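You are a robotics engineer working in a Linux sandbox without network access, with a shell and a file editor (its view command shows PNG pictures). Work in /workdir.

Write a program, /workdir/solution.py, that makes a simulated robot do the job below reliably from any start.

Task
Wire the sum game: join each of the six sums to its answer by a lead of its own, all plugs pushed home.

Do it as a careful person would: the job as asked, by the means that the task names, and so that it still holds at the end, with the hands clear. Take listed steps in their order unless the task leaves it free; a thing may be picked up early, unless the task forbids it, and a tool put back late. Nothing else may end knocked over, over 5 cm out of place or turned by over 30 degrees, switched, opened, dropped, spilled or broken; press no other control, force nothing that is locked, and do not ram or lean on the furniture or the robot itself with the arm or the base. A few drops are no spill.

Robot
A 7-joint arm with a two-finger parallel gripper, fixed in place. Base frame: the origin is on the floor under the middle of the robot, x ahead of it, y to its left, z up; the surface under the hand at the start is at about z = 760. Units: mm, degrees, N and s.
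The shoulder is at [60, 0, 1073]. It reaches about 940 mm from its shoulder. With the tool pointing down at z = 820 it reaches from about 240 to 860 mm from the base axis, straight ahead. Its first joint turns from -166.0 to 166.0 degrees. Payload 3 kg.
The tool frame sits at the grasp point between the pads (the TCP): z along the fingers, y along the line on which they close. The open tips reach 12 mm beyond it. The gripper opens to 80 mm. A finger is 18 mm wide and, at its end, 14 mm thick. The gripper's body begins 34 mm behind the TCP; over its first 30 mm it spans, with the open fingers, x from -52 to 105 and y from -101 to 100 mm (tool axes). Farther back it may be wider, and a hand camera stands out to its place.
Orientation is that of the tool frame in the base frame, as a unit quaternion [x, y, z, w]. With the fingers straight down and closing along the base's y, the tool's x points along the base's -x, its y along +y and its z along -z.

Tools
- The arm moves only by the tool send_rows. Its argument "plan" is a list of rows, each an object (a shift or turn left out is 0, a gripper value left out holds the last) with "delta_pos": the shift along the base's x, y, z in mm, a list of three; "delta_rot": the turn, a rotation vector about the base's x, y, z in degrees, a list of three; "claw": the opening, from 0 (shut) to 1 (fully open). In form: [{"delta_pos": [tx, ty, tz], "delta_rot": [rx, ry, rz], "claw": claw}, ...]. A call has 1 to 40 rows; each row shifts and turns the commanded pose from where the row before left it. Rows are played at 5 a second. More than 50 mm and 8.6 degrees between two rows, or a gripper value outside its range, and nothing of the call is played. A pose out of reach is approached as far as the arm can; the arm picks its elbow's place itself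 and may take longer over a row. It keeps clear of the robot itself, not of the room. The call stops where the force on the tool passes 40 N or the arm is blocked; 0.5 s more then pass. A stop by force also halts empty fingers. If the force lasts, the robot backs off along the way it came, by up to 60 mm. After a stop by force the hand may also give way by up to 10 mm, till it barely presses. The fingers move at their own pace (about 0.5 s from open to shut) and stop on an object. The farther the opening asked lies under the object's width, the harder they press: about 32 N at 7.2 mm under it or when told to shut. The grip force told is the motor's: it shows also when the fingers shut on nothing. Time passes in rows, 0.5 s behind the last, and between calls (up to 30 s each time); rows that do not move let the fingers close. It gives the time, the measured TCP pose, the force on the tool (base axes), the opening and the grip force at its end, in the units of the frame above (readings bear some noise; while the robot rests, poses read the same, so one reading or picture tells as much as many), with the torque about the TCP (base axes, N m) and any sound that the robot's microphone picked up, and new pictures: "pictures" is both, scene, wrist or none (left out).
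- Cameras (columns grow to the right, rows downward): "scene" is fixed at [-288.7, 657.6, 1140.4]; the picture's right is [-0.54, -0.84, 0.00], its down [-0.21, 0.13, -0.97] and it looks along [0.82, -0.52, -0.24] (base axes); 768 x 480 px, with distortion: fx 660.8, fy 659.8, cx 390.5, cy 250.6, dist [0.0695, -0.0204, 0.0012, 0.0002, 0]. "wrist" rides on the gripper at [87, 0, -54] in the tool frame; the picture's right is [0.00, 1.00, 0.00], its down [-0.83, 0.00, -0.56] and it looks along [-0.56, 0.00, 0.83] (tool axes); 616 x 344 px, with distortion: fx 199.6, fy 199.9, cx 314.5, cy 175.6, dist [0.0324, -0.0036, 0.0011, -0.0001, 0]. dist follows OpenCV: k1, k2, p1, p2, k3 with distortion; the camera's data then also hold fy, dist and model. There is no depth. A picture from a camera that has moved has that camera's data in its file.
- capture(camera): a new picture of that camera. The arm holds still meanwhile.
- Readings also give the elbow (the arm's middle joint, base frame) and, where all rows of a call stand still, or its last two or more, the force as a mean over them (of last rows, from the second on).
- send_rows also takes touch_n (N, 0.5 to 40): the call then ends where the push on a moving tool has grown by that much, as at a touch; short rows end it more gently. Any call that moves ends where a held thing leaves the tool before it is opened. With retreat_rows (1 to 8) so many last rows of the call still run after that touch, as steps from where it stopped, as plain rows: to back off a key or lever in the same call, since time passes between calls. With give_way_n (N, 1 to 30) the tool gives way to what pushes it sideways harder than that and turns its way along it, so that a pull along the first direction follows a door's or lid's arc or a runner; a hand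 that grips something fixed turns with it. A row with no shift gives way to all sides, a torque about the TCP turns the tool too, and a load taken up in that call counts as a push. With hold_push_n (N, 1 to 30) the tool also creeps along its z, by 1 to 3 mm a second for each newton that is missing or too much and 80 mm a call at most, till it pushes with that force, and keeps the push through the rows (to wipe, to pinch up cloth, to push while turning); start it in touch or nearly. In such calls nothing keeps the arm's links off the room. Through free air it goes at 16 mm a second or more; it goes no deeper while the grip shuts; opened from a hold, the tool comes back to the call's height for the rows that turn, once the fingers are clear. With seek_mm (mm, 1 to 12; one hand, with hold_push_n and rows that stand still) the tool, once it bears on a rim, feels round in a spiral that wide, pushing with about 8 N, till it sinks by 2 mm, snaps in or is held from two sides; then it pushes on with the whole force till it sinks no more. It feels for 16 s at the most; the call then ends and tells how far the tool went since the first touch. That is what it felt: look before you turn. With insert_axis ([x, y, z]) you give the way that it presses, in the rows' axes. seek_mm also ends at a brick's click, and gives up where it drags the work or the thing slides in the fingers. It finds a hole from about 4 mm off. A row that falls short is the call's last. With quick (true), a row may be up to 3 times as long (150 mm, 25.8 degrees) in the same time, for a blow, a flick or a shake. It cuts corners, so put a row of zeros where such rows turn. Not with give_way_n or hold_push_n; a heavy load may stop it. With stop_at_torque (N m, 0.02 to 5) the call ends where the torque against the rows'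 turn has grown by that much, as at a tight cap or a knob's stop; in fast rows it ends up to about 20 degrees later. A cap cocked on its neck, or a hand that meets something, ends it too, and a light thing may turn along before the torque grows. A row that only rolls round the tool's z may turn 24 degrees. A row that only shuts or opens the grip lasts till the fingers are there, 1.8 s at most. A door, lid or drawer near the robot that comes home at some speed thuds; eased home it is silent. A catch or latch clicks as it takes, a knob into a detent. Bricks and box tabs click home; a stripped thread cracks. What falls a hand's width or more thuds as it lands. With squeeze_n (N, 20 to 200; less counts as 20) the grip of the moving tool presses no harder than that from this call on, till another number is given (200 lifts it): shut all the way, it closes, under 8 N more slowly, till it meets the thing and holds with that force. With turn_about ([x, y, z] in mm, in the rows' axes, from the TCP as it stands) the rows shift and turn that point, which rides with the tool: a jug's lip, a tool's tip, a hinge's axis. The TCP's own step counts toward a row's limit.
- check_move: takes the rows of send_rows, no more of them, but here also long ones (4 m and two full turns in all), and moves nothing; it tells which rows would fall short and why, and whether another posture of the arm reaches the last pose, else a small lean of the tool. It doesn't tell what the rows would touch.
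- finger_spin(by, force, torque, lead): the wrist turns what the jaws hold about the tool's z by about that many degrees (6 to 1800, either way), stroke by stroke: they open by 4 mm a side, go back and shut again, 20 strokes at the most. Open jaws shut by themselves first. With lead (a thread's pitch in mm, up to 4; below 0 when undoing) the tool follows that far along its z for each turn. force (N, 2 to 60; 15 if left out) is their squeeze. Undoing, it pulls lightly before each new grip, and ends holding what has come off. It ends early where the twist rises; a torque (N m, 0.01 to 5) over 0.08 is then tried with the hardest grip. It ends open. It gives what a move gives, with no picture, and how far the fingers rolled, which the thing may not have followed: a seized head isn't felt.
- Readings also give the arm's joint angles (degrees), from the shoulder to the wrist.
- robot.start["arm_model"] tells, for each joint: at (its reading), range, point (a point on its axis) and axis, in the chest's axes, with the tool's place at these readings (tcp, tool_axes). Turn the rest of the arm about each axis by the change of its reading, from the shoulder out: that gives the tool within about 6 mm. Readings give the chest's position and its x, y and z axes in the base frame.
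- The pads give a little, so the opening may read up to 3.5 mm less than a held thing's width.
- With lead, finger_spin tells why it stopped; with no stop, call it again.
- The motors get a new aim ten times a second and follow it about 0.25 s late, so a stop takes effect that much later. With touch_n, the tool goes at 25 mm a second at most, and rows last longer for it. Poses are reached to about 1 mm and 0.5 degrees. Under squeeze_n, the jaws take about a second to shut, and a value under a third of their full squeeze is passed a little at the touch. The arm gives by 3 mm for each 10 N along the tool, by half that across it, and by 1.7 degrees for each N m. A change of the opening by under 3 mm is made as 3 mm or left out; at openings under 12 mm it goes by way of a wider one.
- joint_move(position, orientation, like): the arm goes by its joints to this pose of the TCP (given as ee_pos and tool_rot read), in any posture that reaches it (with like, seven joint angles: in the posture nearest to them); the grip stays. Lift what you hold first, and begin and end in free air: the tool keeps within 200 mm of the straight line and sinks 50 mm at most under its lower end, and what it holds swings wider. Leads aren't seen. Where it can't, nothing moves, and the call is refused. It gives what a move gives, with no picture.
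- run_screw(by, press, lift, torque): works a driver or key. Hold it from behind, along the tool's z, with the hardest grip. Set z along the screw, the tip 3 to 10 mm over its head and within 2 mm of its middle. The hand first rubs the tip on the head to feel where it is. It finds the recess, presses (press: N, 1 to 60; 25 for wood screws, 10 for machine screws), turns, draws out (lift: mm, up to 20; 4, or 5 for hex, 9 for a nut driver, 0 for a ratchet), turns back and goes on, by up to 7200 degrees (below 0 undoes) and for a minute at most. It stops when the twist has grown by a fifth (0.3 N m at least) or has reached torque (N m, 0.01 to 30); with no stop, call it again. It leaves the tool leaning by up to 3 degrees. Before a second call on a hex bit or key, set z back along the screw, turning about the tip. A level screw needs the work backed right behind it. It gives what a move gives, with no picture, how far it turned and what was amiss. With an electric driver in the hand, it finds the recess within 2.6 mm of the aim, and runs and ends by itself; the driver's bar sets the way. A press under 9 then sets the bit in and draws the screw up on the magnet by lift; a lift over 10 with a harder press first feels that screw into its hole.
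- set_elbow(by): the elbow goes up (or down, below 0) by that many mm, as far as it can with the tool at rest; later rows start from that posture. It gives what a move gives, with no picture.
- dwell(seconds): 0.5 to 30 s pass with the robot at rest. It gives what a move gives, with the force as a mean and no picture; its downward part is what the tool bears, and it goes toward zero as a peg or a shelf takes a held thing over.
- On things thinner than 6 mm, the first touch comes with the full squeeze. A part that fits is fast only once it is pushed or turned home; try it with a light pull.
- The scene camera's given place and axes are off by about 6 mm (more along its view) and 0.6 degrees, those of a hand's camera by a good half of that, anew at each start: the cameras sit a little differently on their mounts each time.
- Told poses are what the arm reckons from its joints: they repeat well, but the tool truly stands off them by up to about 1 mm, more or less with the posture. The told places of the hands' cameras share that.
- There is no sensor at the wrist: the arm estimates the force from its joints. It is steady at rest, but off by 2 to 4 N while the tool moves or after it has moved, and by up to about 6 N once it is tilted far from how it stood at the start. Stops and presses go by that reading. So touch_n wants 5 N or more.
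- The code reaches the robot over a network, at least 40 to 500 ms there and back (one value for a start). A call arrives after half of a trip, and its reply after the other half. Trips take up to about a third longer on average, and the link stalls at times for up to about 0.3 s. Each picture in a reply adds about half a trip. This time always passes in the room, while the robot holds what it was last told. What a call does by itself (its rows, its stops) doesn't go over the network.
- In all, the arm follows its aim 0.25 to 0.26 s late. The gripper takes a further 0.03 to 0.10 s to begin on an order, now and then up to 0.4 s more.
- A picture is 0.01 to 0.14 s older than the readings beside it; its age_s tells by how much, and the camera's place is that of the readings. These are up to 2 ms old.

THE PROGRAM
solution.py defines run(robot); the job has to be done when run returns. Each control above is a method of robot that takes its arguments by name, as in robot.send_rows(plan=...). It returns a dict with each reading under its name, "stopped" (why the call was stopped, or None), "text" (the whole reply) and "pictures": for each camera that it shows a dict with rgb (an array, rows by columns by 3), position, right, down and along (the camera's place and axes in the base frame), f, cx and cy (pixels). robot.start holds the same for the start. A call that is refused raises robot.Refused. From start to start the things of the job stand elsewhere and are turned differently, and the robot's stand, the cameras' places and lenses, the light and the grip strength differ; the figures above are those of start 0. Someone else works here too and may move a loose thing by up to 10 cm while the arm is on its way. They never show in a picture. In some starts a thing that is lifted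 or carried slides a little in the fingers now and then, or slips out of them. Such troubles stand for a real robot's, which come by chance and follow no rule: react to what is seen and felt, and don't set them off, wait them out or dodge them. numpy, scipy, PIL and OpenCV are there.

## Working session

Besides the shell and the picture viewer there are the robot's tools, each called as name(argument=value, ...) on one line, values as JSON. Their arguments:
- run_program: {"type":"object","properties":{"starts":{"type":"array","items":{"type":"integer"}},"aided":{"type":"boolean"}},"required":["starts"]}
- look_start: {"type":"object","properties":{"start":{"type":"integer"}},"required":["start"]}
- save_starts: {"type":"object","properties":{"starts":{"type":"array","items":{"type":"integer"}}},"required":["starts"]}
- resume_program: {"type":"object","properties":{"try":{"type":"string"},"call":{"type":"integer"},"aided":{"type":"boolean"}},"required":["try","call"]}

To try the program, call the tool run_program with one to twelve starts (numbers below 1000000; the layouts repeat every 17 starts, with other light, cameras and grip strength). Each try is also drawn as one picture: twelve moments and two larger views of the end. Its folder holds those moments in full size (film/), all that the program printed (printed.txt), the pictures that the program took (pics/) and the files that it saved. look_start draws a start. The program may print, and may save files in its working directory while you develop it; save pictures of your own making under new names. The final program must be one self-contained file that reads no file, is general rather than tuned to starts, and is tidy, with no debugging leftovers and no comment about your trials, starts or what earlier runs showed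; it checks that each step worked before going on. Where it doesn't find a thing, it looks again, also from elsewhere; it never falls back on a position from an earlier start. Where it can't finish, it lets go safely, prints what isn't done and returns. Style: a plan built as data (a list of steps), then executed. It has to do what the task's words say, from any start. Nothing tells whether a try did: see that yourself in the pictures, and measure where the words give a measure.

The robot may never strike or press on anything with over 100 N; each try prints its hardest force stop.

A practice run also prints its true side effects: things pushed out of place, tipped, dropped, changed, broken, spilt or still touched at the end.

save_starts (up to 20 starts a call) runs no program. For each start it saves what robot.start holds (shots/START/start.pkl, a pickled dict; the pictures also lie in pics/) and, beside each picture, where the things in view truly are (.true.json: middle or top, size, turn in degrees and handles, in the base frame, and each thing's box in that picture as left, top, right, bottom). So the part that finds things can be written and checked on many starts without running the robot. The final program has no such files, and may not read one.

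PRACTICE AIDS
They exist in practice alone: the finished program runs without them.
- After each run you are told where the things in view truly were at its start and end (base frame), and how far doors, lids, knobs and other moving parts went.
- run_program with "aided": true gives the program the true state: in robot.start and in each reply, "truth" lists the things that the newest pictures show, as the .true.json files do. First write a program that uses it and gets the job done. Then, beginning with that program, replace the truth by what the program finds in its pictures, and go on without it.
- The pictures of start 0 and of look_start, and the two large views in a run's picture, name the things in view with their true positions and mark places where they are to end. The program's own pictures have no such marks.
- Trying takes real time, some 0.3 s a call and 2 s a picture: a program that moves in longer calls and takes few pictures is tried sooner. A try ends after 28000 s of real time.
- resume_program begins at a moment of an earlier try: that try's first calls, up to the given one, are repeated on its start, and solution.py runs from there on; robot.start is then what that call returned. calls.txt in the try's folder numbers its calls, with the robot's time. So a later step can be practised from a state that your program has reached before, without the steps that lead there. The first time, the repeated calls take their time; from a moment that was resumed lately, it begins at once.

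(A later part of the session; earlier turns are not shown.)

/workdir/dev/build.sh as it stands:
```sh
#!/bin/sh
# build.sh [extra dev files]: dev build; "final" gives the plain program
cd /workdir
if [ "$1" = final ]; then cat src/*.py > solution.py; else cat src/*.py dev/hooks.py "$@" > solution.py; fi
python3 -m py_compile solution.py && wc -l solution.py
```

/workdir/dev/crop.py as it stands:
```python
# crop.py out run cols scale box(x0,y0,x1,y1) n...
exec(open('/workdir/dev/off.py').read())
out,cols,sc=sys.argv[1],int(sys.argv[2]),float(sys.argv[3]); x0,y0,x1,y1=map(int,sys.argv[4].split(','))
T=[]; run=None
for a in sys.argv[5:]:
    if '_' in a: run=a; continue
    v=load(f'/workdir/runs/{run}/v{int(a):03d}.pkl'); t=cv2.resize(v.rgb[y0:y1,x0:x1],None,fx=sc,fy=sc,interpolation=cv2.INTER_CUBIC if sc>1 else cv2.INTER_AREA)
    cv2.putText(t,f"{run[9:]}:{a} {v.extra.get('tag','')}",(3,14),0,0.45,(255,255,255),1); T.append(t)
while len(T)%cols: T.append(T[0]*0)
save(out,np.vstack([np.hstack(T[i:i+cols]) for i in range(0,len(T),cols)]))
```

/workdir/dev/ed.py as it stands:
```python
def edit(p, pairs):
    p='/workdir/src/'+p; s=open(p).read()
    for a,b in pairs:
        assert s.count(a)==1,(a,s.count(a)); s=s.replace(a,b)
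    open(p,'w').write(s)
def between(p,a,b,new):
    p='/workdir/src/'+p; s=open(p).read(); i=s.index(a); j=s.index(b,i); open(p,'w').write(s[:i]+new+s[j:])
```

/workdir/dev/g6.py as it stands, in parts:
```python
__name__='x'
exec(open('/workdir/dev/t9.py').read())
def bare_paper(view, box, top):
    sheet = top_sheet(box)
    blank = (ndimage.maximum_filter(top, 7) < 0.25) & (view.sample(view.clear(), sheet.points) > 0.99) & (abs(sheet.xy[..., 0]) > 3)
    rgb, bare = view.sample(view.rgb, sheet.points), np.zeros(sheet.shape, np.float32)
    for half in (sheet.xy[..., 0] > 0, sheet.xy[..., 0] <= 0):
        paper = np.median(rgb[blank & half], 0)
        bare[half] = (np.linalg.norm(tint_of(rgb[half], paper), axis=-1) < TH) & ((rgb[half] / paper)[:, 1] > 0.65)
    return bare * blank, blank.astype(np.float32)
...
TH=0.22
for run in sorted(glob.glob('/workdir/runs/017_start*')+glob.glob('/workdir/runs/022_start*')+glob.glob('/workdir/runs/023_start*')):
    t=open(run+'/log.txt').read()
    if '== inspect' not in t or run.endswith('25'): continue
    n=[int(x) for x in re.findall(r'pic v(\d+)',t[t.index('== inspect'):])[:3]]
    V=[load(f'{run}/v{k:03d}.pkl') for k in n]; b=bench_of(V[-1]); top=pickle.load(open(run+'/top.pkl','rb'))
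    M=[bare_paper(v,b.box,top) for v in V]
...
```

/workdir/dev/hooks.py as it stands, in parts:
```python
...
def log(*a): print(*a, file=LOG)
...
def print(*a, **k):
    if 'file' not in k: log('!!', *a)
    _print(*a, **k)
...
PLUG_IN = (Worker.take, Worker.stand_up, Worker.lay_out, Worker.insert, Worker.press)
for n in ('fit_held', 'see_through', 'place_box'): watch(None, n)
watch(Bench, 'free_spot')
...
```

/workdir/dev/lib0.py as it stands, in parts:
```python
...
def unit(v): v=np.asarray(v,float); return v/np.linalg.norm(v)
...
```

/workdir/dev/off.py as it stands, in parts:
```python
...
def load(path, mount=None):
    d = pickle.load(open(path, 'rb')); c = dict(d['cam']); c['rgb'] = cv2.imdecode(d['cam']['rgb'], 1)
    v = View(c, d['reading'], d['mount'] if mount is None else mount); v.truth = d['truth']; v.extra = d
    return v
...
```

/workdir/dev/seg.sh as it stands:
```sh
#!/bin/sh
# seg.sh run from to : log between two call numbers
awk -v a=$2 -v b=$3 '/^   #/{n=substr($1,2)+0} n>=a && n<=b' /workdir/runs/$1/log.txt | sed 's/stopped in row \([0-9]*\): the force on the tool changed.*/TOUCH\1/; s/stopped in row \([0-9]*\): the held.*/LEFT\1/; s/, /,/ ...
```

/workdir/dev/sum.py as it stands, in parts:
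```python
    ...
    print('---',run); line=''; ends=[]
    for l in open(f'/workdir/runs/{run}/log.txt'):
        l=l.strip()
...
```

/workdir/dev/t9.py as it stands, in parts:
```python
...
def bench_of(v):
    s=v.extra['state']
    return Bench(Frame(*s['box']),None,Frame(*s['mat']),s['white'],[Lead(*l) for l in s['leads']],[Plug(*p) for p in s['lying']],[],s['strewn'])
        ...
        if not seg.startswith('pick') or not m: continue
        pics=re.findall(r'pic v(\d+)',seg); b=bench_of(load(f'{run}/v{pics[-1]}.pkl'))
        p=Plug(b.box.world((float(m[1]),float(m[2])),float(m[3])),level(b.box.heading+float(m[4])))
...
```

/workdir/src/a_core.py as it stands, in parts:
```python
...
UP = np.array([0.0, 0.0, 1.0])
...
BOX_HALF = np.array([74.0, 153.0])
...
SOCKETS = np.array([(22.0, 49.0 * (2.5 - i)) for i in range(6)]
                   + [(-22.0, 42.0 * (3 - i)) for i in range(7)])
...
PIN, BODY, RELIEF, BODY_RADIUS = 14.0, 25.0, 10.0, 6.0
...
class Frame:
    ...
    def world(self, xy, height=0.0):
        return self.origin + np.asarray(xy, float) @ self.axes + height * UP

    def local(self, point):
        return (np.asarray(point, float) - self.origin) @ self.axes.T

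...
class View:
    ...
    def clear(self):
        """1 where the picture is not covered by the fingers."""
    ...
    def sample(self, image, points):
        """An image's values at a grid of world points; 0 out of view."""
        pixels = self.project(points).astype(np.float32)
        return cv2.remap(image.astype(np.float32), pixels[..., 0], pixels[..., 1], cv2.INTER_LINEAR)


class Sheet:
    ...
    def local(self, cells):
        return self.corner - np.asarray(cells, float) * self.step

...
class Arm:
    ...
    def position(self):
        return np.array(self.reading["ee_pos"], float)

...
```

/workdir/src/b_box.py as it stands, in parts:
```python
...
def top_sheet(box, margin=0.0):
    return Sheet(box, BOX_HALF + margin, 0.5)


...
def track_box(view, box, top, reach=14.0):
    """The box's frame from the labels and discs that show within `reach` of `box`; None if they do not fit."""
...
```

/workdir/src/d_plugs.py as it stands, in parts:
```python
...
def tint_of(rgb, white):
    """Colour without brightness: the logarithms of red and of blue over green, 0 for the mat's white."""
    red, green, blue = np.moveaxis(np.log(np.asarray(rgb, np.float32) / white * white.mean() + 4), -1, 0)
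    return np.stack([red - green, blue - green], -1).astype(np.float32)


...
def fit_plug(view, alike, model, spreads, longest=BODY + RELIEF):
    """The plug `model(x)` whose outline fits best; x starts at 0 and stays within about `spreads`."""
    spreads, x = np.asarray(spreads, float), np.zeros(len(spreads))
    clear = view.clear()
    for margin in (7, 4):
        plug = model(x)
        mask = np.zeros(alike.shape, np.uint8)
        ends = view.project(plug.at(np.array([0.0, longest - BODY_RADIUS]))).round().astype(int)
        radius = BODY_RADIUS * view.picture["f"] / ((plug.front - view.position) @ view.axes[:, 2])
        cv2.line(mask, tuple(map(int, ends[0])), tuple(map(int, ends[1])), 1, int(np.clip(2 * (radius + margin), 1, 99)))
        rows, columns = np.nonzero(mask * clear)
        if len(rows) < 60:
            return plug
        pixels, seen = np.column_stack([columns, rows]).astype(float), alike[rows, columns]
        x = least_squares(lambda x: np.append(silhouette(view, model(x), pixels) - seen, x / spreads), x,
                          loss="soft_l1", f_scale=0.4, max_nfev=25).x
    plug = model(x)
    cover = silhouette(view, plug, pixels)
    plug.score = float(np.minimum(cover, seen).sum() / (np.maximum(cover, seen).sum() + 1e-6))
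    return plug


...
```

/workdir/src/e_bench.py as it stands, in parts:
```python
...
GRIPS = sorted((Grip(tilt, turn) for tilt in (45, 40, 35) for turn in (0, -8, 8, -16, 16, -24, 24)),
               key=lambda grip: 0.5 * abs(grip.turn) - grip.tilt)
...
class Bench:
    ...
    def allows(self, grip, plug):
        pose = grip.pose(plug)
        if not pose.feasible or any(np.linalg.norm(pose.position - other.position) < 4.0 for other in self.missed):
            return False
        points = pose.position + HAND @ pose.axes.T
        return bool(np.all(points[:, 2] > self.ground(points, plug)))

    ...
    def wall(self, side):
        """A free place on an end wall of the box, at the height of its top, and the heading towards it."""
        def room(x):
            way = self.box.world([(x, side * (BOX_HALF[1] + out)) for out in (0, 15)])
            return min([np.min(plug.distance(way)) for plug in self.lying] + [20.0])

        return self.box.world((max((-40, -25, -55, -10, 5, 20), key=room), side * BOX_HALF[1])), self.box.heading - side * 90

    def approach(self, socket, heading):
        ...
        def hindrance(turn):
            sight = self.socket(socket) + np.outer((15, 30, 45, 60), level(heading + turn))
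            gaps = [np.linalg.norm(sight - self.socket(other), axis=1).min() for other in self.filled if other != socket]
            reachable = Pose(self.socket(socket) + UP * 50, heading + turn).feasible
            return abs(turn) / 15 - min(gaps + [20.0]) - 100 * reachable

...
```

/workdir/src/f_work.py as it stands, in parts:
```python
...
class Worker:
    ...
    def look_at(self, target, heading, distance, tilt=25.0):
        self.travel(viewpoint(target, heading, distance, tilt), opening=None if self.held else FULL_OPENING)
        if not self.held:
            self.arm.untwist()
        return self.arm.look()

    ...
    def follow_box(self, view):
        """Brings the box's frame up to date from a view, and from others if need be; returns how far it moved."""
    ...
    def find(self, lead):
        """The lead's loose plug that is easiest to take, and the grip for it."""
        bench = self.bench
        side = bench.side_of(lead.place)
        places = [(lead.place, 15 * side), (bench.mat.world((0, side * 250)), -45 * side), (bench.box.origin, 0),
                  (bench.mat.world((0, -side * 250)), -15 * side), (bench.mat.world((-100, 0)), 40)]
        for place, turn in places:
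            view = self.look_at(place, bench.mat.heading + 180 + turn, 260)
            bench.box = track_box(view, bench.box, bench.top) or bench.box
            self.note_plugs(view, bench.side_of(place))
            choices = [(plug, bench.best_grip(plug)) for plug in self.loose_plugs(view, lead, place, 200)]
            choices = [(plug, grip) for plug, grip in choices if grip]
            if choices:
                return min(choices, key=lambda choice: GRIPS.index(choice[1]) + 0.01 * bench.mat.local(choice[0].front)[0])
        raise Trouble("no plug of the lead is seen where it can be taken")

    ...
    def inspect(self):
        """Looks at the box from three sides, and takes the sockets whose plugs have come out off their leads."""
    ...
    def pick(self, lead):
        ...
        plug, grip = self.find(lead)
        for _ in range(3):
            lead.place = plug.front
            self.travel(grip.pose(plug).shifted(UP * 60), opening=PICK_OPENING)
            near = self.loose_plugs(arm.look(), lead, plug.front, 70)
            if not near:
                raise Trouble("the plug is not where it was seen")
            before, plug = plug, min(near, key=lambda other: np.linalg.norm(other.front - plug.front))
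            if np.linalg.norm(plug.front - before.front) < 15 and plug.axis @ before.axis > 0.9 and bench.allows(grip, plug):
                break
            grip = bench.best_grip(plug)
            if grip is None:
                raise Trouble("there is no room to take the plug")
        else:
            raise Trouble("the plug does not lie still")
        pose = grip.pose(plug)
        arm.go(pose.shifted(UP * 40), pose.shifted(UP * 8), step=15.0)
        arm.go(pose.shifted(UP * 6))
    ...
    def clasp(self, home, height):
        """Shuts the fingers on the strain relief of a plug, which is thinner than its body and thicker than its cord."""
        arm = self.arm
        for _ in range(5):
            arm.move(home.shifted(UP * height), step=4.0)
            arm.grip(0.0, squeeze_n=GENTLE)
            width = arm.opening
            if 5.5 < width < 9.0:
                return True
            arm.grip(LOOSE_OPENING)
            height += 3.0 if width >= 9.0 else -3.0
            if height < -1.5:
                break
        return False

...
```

View /workdir/v/a.png

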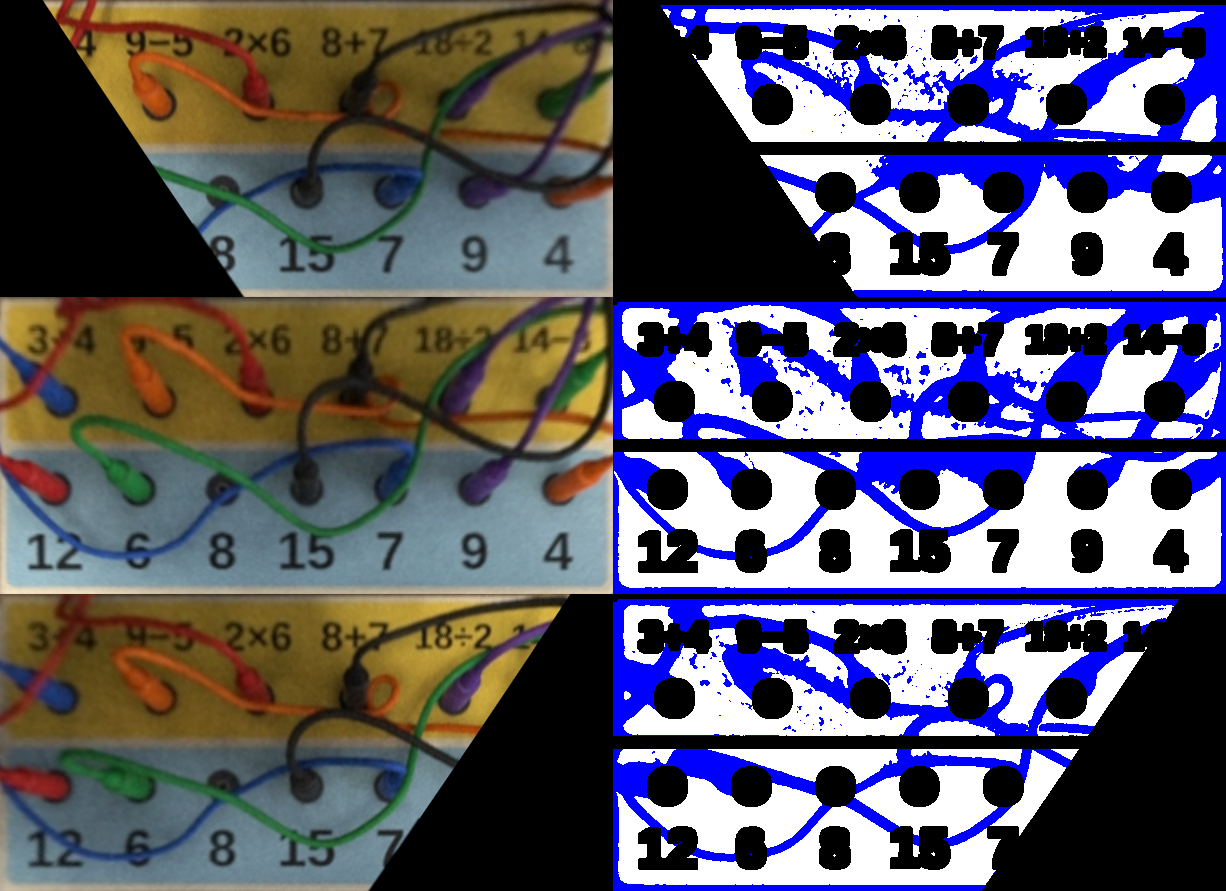

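```bash
cd /workdir; python3 - <<'E'
exec(open('dev/ed.py').read())
between('d_plugs.py','def see_through','def fit_held','''def bare_paper(view, box, top):
    """Two maps of the box's top: where blank paper is in view, and where that shows the paper's own colour."""
    sheet = top_sheet(box)
    blank = (ndimage.maximum_filter(top, 7) < 0.25) & (view.sample(view.clear(), sheet.points) > 0.99)
    rgb, bare = view.sample(view.rgb, sheet.points), np.zeros(sheet.shape, bool)
    for half in (blank & (sheet.xy[..., 0] > 0), blank & (sheet.xy[..., 0] <= 0)):
        if half.any():
            paper = np.median(rgb[half], 0) + 1
            bare[half] = (np.linalg.norm(tint_of(rgb[half], paper), axis=-1) < 0.22) & (rgb[half][:, 1] > 0.65 * paper[1])
    return blank, bare


def see_through(views, box, top):
    """For each socket, the share of the paper that a plug in it would hide that shows bare, over all the views."""
    sheet, counts = top_sheet(box), np.zeros((len(SOCKETS), 2))
    for view in views:
        maps = bare_paper(view, box, top)
        for count, socket in zip(counts, box.world(SOCKETS)):
            across = unit(np.cross(UP, view.position - socket)) * np.linspace(-3.5, 3.5, 5)[:, None, None]
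            rays = socket + np.linspace(6, BODY, 12)[:, None] * UP + across - view.position
            behind = view.position + rays * (socket[2] - view.position[2]) / rays[..., 2:]
            cells = np.moveaxis(sheet.cells(box.local(behind)), -1, 0)
            count += [ndimage.map_coordinates(image, cells, order=0).sum() for image in maps]
    return counts[:, 1] / (counts[:, 0] + 10)


''')
between('f_work.py','    def inspect','    # ---- handling','''    def inspect(self):
        """Looks at the box from three places, and takes the sockets whose plugs have come out off their leads."""
        bench = self.bench
        views = [self.look_at(bench.box.world((0, y), BODY / 2), bench.box.heading + 180, 220, 0) for y in (-125, 0, 125)]
        self.follow_box(views[1])
        bare = see_through(views, bench.box, bench.top)
        for lead in bench.leads:
            lead.sockets = [socket for socket in lead.sockets if bare[socket] < 0.4]

''')
E
cat > dev/g7.py <<'E'
__name__='x'
exec(open('/workdir/dev/t9.py').read())
for run in sorted(glob.glob('/workdir/runs/023_start*')):
    t=open(run+'/log.txt').read()
    n=[int(x) for x in re.findall(r'pic v(\d+)',t[t.index('== inspect'):])[:3]]
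    V=[load(f'{run}/v{k:03d}.pkl') for k in n]; b=bench_of(V[-1]); top=pickle.load(open(run+'/top.pkl','rb'))
    t0=time.time(); r=see_through(V,b.box,top)
    print(run[-11:],np.round(r,2).tolist(),[track_box(v,b.box,top) is not None for v in V],round(time.time()-t0,1), [b.box.local(v.position).round() for v in V][1], round(V[1].position[2]-b.box.origin[2]))
E
python3 dev/g7.py; python3 dev/sum.py 023_start43 023_start44
```

```text
023_start34 [0.0, 0.0, 0.0, 0.0, 0.0, 0.0, 0.0, 0.0, 0.33, 0.0, 0.0, 0.0, 0.0] [False, True, True] 0.6 [-88.   1.] 209
023_start35 [0.0, 0.03, 0.0, 0.0, 0.0, 0.0, 0.0, 0.0, 0.0, 0.0, 0.0, 0.0, 0.0] [True, True, True] 0.6 [-93.  -1.] 216
023_start36 [0.0, 0.0, 0.0, 0.0, 0.0, 0.0, 0.0, 0.0, 0.38, 0.0, 0.0, 0.0, 0.0] [True, True, False] 0.5 [-93.  -1.] 215
023_start37 [0.0, 0.0, 0.0, 0.0, 0.0, 0.0, 0.0, 0.0, 0.07, 0.0, 0.0, 0.0, 0.0] [True, True, True] 0.6 [-92.  -0.] 218
023_start38 [0.0, 0.0, 0.0, 0.0, 0.0, 0.0, 0.0, 0.0, 0.44, 0.0, 0.0, 0.0, 0.0] [False, True, False] 0.5 [-94.   1.] 210
023_start39 [0.0, 0.04, 0.0, 0.0, 0.0, 0.0, 0.0, 0.0, 0.29, 0.0, 0.0, 0.0, 0.0] [True, True, True] 0.6 [-91.   3.] 213
023_start40 [0.0, 0.06, 0.0, 0.0, 0.0, 0.0, 0.0, 0.0, 0.41, 0.0, 0.0, 0.0, 0.0] [True, True, True] 0.6 [-90.  -3.] 209
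023_start41 [0.0, 0.0, 0.0, 0.0, 0.0, 0.0, 0.0, 0.0, 0.17, 0.0, 0.0, 0.0, 0.0] [True, True, True] 0.6 [-90.   3.] 215
023_start42 [0.0, 0.0, 0.0, 0.0, 0.0, 0.0, 0.0, 0.0, 0.23, 0.0, 0.0, 0.0, 0.0] [True, True, True] 0.6 [-93.   0.] 220
023_start43 [0.0, 0.0, 0.0, 0.0, 0.0, 0.0, 0.0, 0.0, 0.13, 0.0, 0.0, 0.0, 0.0] [True, True, True] 0.6 [-91.   0.] 212
023_start44 [0.0, 0.0, 0.0, 0.0, 0.0, 0.0, 0.0, 0.0, 0.0, 0.0, 0.0, 0.0, 0.0] [True, True, True] 0.6 [-93.   2.] 212
023_start45 [0.0, 0.0, 0.0, 0.0, 0.0, 0.0, 0.0, 0.0, 0.44, 0.0, 0.0, 0.0, 0.0] [True, True, True] 0.5 [-95.   1.] 215
--- 023_start43
 pick#577(-95,-316,-127 g45/0) ins4#598 a0.0 m5x a4.4 m10x a6.5 m13 s0.8 P1.3
 pick#790(-58,-269,-107 g40/-8) ins9#814 a3.5 m5x a11.0 m10x a10.2 m15x a7.8 m20x a7.3 m25x !!pin does not find hole DOWN
 pick#1006(-89,-188,170 g15/180) DOWN pick#1023(-64,-263,-108 g35/0) !!plug is no longer held pick#1046(-79,-221,169 g45/-24) ins9#1067 a0.0 m0 s-0.3 P0.4
 INSPECT#1101 F12 !!!! All sums are joined
   red6:11.0 red2:11.0 blu0:11.0 blu10:11.0 gre7:11.0 gre5:11.0 ora12:11.0 ora1:11.0 pur11:11.0 pur4:11.0
--- 023_start44
 pick#396(26,206,-90 g15/12) DOWN pick#411(-128,274,169 g40/0) ins7#435 a0.0 m0 s-5.6 P0.4
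 pick#647(26,-206,90 g45/-8) !!plug is no longer held DOWN pick#678(-104,-277,-112 g45/0) ins3#702 a0.0 m0 s0.6 P-0.2
 pick#739(-59,-226,-97 g15/0) DOWN pick#754(-69,-274,-108 g40/0) ins9#775 a-1.3 m2 s-0.9 P0.2
 INSPECT#821 F12 !!!! All sums are joined
   red6:11.0 red2:11.0 blu0:11.0 blu10:11.0 gre7:11.0 gre5:11.0 ora12:11.0 ora1:11.0 pur11:11.0 pur4:11.0
```

```bash
cd /workdir; dev/seg.sh 023_start43 596 700 150 | grep -v '^ #[0-9]* n' | head -40; echo; dev/seg.sh 023_start43 790 1046 170 | grep -v '^ #[0-9]* n'; echo;  dev/seg.sh 023_start44 647 678 170
```

```text
 #598 pic v068 purple plug [-3.1 -0.3 21.1] tilt 2
 > fit_held Held([-2.6 -0.1 30.1] a0.0 s0.95)
== lay_out [Lead1[0.3 0.7],4] #598
== insert [Lead1[0.3 0.7],4] #598
 #601 pic v069 purple plug [-2.5 0.3 21.3] tilt 5
 > fit_held Held([-2.6 0.4 30.9] a0.0 s0.94)
 #604 pic v070 purple plug [-1.4 -0.4 21.6] tilt 25
 > follow_box 1.04
 #614 pic v071 purple plug [-1.8 -0.3 21.4] tilt 10
 > gauged Held([-1.8 0.3 31.4] a0.0 s0.00) [[-1.7,0.2,30.1],[-1.3,0.3,30.9]]
 > PROBES 5 [[-0.6,-0.2],[0.7,-0.4],[0.4,0.5],[-1.9,0.4],[2.0,0.6]] hit False
 #640 pic v072 purple plug [-0.3 -0.1 21.6] tilt 14
 > fit_held Held([-1.8 0. 32.9] a0.0 s0.92)
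 > follow_box 0.34
 #652 pic v073 purple plug [-0.5 0.4 20.8] tilt 14
 > gauged Held([ 0.3 0.3 30.8] a4.4 s0.00) [[-1.3,0.3,30.9],[-0.5,0.3,32.9]]
 > PROBES 10 [[-0.6,-0.2],[0.7,-0.4],[0.4,0.5],[-1.9,0.4],[2.0,0.6],[-2.4,0.3],[-0.1,0.6],[1.6,-0.4],[-1.4,-0.4],[-0.9,-1.2]] hit False
 #679 pic v074 purple plug [-0.7 -0.3 20.9] tilt 15
 > fit_held Held([ 0.3 -0.5 30.4] a4.4 s0.92)
 > follow_box 0.21
 #692 pic v075 purple plug [-1. -0.2 20.7] tilt 15
 > gauged Held([ 1.2 -0. 30.7] a6.5 s0.00) [[-0.5,0.3,32.9],[1.2,-0.2,30.4]]

== pick [Lead0[0. 0.]] #790
 #793 pic v082
 > loose_plugs [Plug([ -58.2 -268.9] z-29.5 h-107 s0.82)]
 > find [Plug([ -58.2 -268.9] z-29.5 h-107 s0.82),Grip(tilt=40,turn=-8)]
 #796 pic v083
 > loose_plugs [Plug([ -57.8 -267.7] z-29.5 h-109 s0.76)]
 #799 pic v084
 > loose_plugs [Plug([ -58. -268.4] z-29.5 h-108 s0.78)]
 > pick True
== stand_up [Lead0[0. 0.],9] #804
 #807 pic v085
 > fit_held Held([17. -0.3 22.4] a54.8 s0.83)
 > follow_box 0.49
 #814 pic v086
 > fit_held Held([-2.6 0.2 34.1] a0.0 s0.95)
== lay_out [Lead0[0. 0.],9] #814
== insert [Lead0[0. 0.],9] #814
 #817 pic v087
 > fit_held Held([-2.6 1. 36.9] a0.0 s0.87)
 > follow_box 0.35
 #832 pic v088
 > gauged Held([ 2. 2. 31.9] a3.5 s0.00) [[-2.7,0.1,34.1],[-3.1,2.5,36.9]]
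 > PROBES 5 [[-0.4,0.7],[0.0,0.4],[1.3,0.3],[-1.2,0.6],[0.0,-0.7]] hit False
 #860 pic v089
 > fit_held Held([ 2.1 1. 33.2] a3.5 s0.80)
 > follow_box 0.14
 #876 pic v090
 > gauged Held([ 5.1 0. 31.4] a11.0 s0.00) [[-3.1,2.5,36.9],[3.3,0.0,33.2]]
 > PROBES 10 [[-0.4,0.7],[0.0,0.4],[1.3,0.3],[-1.2,0.6],[0.0,-0.7],[-1.4,-0.2],[1.4,-0.5],[-2.4,-0.1],[2.7,0.6],[-0.6,-1.2]] hit False
 #899 pic v091
 > fit_held Held([ 5. -0. 30.7] a11.0 s0.84)
 > follow_box 0.22
 #911 pic v092
 > gauged Held([ 4.7 -0.2 31. ] a10.2 s0.00) [[3.3,0.0,33.2],[4.2,-0.5,30.7]]
 > PROBES 15 [[-0.4,0.7],[0.0,0.4],[1.3,0.3],[-1.2,0.6],[0.0,-0.7],[-1.4,-0.2],[1.4,-0.5],[-2.4,-0.1],[2.7,0.6],[-0.6,-1.2],[1.4,1.6],[2.9,-0.9],[-2.5,0.9],[-2.3,-1.3],[1
 #935 pic v093
 > fit_held Held([ 4.6 -0.3 30.6] a10.2 s0.84)
 > follow_box 0.23
 #945 pic v094
 > gauged Held([ 3.7 -0.5 30.9] a7.8 s0.00) [[4.2,-0.5,30.7],[3.6,-0.6,30.6]]
 > PROBES 20 [[-0.4,0.7],[0.0,0.4],[1.3,0.3],[-1.2,0.6],[0.0,-0.7],[-1.4,-0.2],[1.4,-0.5],[-2.4,-0.1],[2.7,0.6],[-0.6,-1.2],[1.4,1.6],[2.9,-0.9],[-2.5,0.9],[-2.3,-1.3],[1
 #970 pic v095
 > fit_held Held([ 3.7 -0.3 30.9] a7.8 s0.83)
 > follow_box 0.26
 #981 pic v096
 > gauged Held([ 3.5 -0.6 30.6] a7.3 s0.00) [[3.6,-0.6,30.6],[3.2,0.1,30.9]]
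 > PROBES 25 [[-0.4,0.7],[0.0,0.4],[1.3,0.3],[-1.2,0.6],[0.0,-0.7],[-1.4,-0.2],[1.4,-0.5],[-2.4,-0.1],[2.7,0.6],[-0.6,-1.2],[1.4,1.6],[2.9,-0.9],[-2.5,0.9],[-2.3,-1.3],[1
!! the second plug for 8+7=15: the pin does not find the hole
== recover [Lead0[0. 0.],9] #999
== put_down [Lead0[0. 0.],9] #1000
 > free_spot Plug([-122.3 -250. ] z-29.5 h-115 s0.00)
== pick [Lead0[0. 0.]] #1006
 #1009 pic v097
 > loose_plugs [Plug([ -88.9 -187.5] z-29.5 h170 s0.82)]
 > find [Plug([ -88.9 -187.5] z-29.5 h170 s0.82),Grip(tilt=15,turn=180)]
 #1012 pic v098
 > loose_plugs [Plug([ -88.2 -185.7] z-29.5 h168 s0.75)]
 > pick False
== put_down [Lead0[0. 0.],9] #1018
 > free_spot Plug([ -72.1 -275.4] z-29.5 h-115 s0.00)
== pick [Lead0[0. 0.]] #1023
 #1026 pic v099
 > loose_plugs [Plug([ -64.4 -263.2] z-29.5 h-108 s0.72)]
 > find [Plug([ -64.4 -263.2] z-29.5 h-108 s0.72),Grip(tilt=35,turn=0)]
 #1029 pic v100
 > loose_plugs [Plug([ -64.6 -262.9] z-29.5 h-107 s0.78)]
 > pick True
== stand_up [Lead0[0. 0.],9] #1034
 #1037 pic v101
 > fit_held Held([19.9 1.7 24.8] a54.6 s0.89)
 > follow_box 0.58
 #1044 pic v102
 > fit_held Held([-2.6 3.3 40.5] a-0.0 s0.28)
!! the second plug for 8+7=15: the plug is no longer held by its body
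== recover [Lead0[0. 0.],9] #1044
== pick [Lead0[0. 0.]] #1046

 #647 n5 dz50.0 p[636.9,179.8,891.3] F[0.3,1.0,-1.1] w15.0 
== pick [Lead2[0. 0.]] #647
 #648 n15 dz58.3 p[695.8,29.8,949.1] F[-1.1,0.4,-1.2] w79.7 
 #650 pic v072
 > loose_plugs [Plug([ 63.7 -205.8] z-29.5 h90 s0.79),Plug([ 26.2 -206.3] z-29.5 h90 s0.77)]
 > find [Plug([ 26.2 -206.3] z-29.5 h90 s0.77),Grip(tilt=45,turn=-8)]
 #651 n22 dz-105.1 p[641.2,19.2,844.7] F[-2.3,0.1,0.2] w25.8 
 #653 pic v073
 > loose_plugs [Plug([ 64.2 -234.4] z-29.5 h-88 s0.73),Plug([ 26.3 -209.9] z-29.5 h94 s0.65)]
 #654 n7 dz-0.2 p[641.3,16.0,843.9] F[-1.3,-0.4,0.1] w25.8 
 #656 pic v074
 > loose_plugs [Plug([ 63.8 -234.5] z-29.5 h-90 s0.78),Plug([ 26.3 -210.1] z-29.5 h95 s0.66)]
 #657 n5 dz-51.8 p[641.6,15.0,792.1] F[-1.8,0.0,0.1] w25.8 
 #658 n1 dz-1.9 p[641.4,15.3,790.0] F[-2.1,-0.6,0.4] w25.8 
 #659 n6 dz-8.6 p[641.1,14.8,783.9] F[-0.9,0.7,0.4] w23.0 to7 TOUCH6
 #660 n2 dz0.0 p[641.1,14.9,783.9] F[-0.6,0.8,-0.1] w10.5 sq20 
 #661 n5 dz50.0 p[641.4,15.5,833.7] F[-1.7,-0.8,-1.0] w10.5 
 > pick True
== stand_up [Lead2[0. 0.],3] #661
 #662 n8 dz81.2 p[575.5,88.1,915.0] F[-0.6,0.2,-1.1] w10.5 
 #664 pic v075
 > fit_held Held([15.8 -2. 27.3] a45.3 s0.88)
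 > follow_box 0.18
 #665 n6 dz-53.5 p[574.6,62.4,861.0] F[0.2,0.2,-0.4] w10.5 
 #666 n6 dz-44.7 p[575.0,67.6,816.5] F[-1.3,0.0,-0.1] w10.5 
 #667 n28 dz29.4 p[575.2,96.9,846.0] F[-0.3,0.5,-0.6] w6.0 sq20 
 #668 n2 dz0.0 p[575.5,90.8,845.8] F[0.0,1.0,-1.2] w5.8 sq200 
 #669 n4 dz40.0 p[574.8,90.4,885.5] F[-0.1,1.2,-1.6] w5.8 
 #671 pic v076
 > fit_held Held([-2.6 0.3 35.9] a0.0 s0.89)
!! the first plug for 8+7=15: the plug is no longer held by its body
== recover [Lead2[0. 0.],3] #671
 #672 n10 dz30.0 p[575.0,90.9,915.9] F[1.0,-0.3,-1.5] w5.8 to7 
== put_down [Lead2[0. 0.],3] #672
 > free_spot Plug([ -96.2 -272.3] z-29.5 h-115 s0.00)
 #673 n30 dz-101.3 p[528.9,0.8,815.0] F[2.4,0.6,-1.3] w5.8 
 #674 n10 dz-30.0 p[529.4,1.1,785.6] F[0.9,-0.5,0.8] w5.3 to7 
 #675 n2 dz0.0 p[529.4,1.1,784.8] F[2.1,-0.3,-1.5] w24.1 
 #676 n5 dz50.0 p[529.3,0.7,835.4] F[0.4,0.7,-2.7] w24.1 
 #677 n2 dz0.0 p[529.3,0.8,835.1] F[0.5,0.7,-2.6] w24.1 
 #678 n10 dz109.9 p[528.5,1.0,945.7] F[1.3,0.0,-3.3] w24.1 
== pick [Lead2[0. 0.]] #678
```

```bash
cd /workdir; python3 dev/crop.py a 4 1.5 160,60,470,344 023_start43 68 69 70 71 72 73 86 87 88 89 90 102
```

```text
(no output)
```

View /workdir/v/a.png

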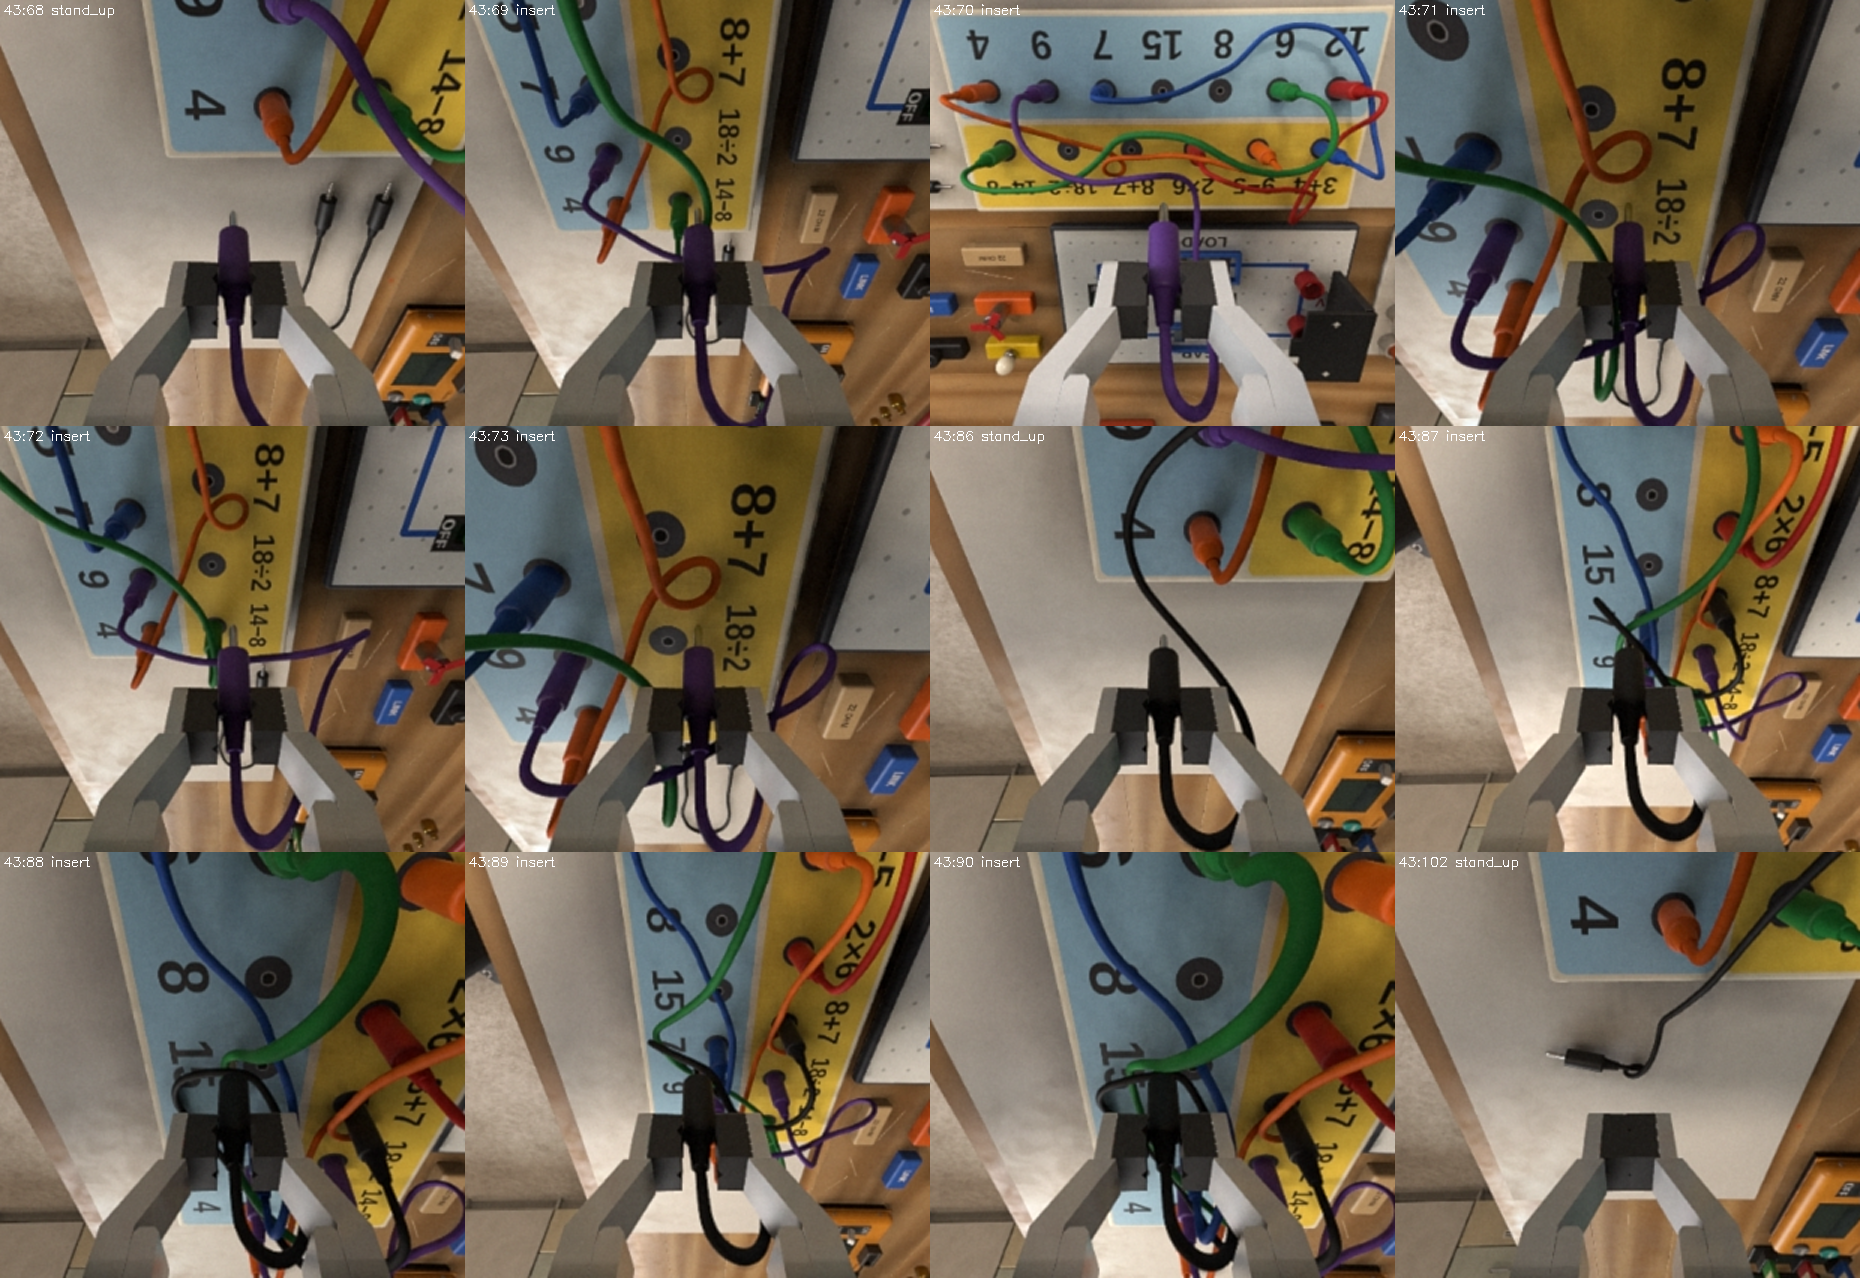

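```bash
cd /workdir; dev/build.sh final; awk 'length>120{print FILENAME": "FNR": "length}' src/*.py; python3 -m pyflakes solution.py 2>&1 | head; python3 - <<'E'
import ast,re,collections
s=open('/workdir/solution.py').read(); t=ast.parse(s)
names=set()
for n in ast.walk(t):
    if isinstance(n,(ast.FunctionDef,ast.ClassDef)): names.add(n.name)
for n in t.body:
    if isinstance(n,ast.Assign):
        for x in ast.walk(n.targets[0]):
            if isinstance(x,ast.Name): names.add(x.id)
print([n for n in names if len(re.findall(r'\b'+n+r'\b',s))<2])
for f in ast.walk(t):
    if isinstance(f,ast.FunctionDef):
        st={x.id for x in ast.walk(f) if isinstance(x,ast.Name) and isinstance(x.ctx,ast.Store)}|{a.arg for a in f.args.args}
        ld={x.id for x in ast.walk(f) if isinstance(x,ast.Name) and isinstance(x.ctx,ast.Load)}
        if st-ld-{'_','self'}: print(f.name,st-ld-{'_','self'})
E
```

```text
1503 solution.py
src/d_plugs.py: 138: 121
src/d_plugs.py: 164: 122
src/e_bench.py: 151: 125
src/e_bench.py: 157: 121
src/f_work.py: 134: 123
src/f_work.py: 151: 122
src/f_work.py: 178: 125
src/f_work.py: 367: 121
python3.13: No module named pyflakes
['run']
see_through {'count'}
stand_up {'socket'}
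```

```bash
cd /workdir; python3 - <<'E'
exec(open('dev/ed.py').read())
edit('d_plugs.py',[
('''        cv2.line(mask, tuple(map(int, ends[0])), tuple(map(int, ends[1])), 1, int(np.clip(2 * (radius + margin), 1, 99)))
''','''        thickness = int(np.clip(2 * (radius + margin), 1, 99))
        cv2.line(mask, tuple(map(int, ends[0])), tuple(map(int, ends[1])), 1, thickness)
'''),
('''            paper = np.median(rgb[half], 0) + 1
            bare[half] = (np.linalg.norm(tint_of(rgb[half], paper), axis=-1) < 0.22) & (rgb[half][:, 1] > 0.65 * paper[1])
''','''            seen, paper = rgb[half], np.median(rgb[half], 0) + 1
            bare[half] = (np.linalg.norm(tint_of(seen, paper), axis=-1) < 0.22) & (seen[:, 1] > 0.65 * paper[1])
'''),
('''        for count, socket in zip(counts, box.world(SOCKETS)):''','''        for index, socket in enumerate(box.world(SOCKETS)):'''),
('''            count += [ndimage''','''            counts[index] += [ndimage'''),
])
edit('e_bench.py',[
('''        return self.box.world((max((-40, -25, -55, -10, 5, 20), key=room), side * BOX_HALF[1])), self.box.heading - side * 90
''','''        place = (max((-40, -25, -55, -10, 5, 20), key=room), side * BOX_HALF[1])
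        return self.box.world(place), self.box.heading - side * 90
'''),
('''            gaps = [np.linalg.norm(sight - self.socket(other), axis=1).min() for other in self.filled if other != socket]
''','''            gaps = [np.linalg.norm(sight - self.socket(other), axis=1).min()
                    for other in self.filled if other != socket]
'''),
])
edit('f_work.py',[
('''                return min(choices, key=lambda choice: GRIPS.index(choice[1]) + 0.01 * bench.mat.local(choice[0].front)[0])
''','''                return min(choices, key=lambda choice: (GRIPS.index(choice[1]), bench.mat.local(choice[0].front)[0]))
'''),
('''        views = [self.look_at(bench.box.world((0, y), BODY / 2), bench.box.heading + 180, 220, 0) for y in (-125, 0, 125)]
''','''        views = [self.look_at(bench.box.world((0, y), BODY / 2), bench.box.heading + 180, 220, 0)
                 for y in (-125, 0, 125)]
'''),
('''            if np.linalg.norm(plug.front - before.front) < 15 and plug.axis @ before.axis > 0.9 and bench.allows(grip, plug):
''','''            still = np.linalg.norm(plug.front - before.front) < 15 and plug.axis @ before.axis > 0.9
            if still and bench.allows(grip, plug):
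'''),
('''"""Shuts the fingers on the strain relief of a plug, which is thinner than its body and thicker than its cord."""''',
 '''"""Shuts the fingers on a plug's strain relief, which is thinner than its body and thicker than its cord."""'''),
])
E
awk 'length>120{print FILENAME": "FNR": "length}' src/*.py; python3 dev/g7.py | head -2
sed -i "s/^for n in ('fit_held', 'see_through', 'place_box'): watch(None, n)/for n in ('fit_held', 'place_box'): watch(None, n)\n_see = see_through\ndef see_through(*a):\n    r = _see(*a); log('  > BARE', np.round(r, 2).tolist()); return r/" dev/hooks.py; rm -rf dev/src_023; cp -r src dev/src_023; dev/build.sh
```

```text
023_start34 [0.0, 0.0, 0.0, 0.0, 0.0, 0.0, 0.0, 0.0, 0.33, 0.0, 0.0, 0.0, 0.0] [False, True, True] 0.6 [-88.   1.] 209
023_start35 [0.0, 0.03, 0.0, 0.0, 0.0, 0.0, 0.0, 0.0, 0.0, 0.0, 0.0, 0.0, 0.0] [True, True, True] 0.6 [-93.  -1.] 216
1627 solution.py
```

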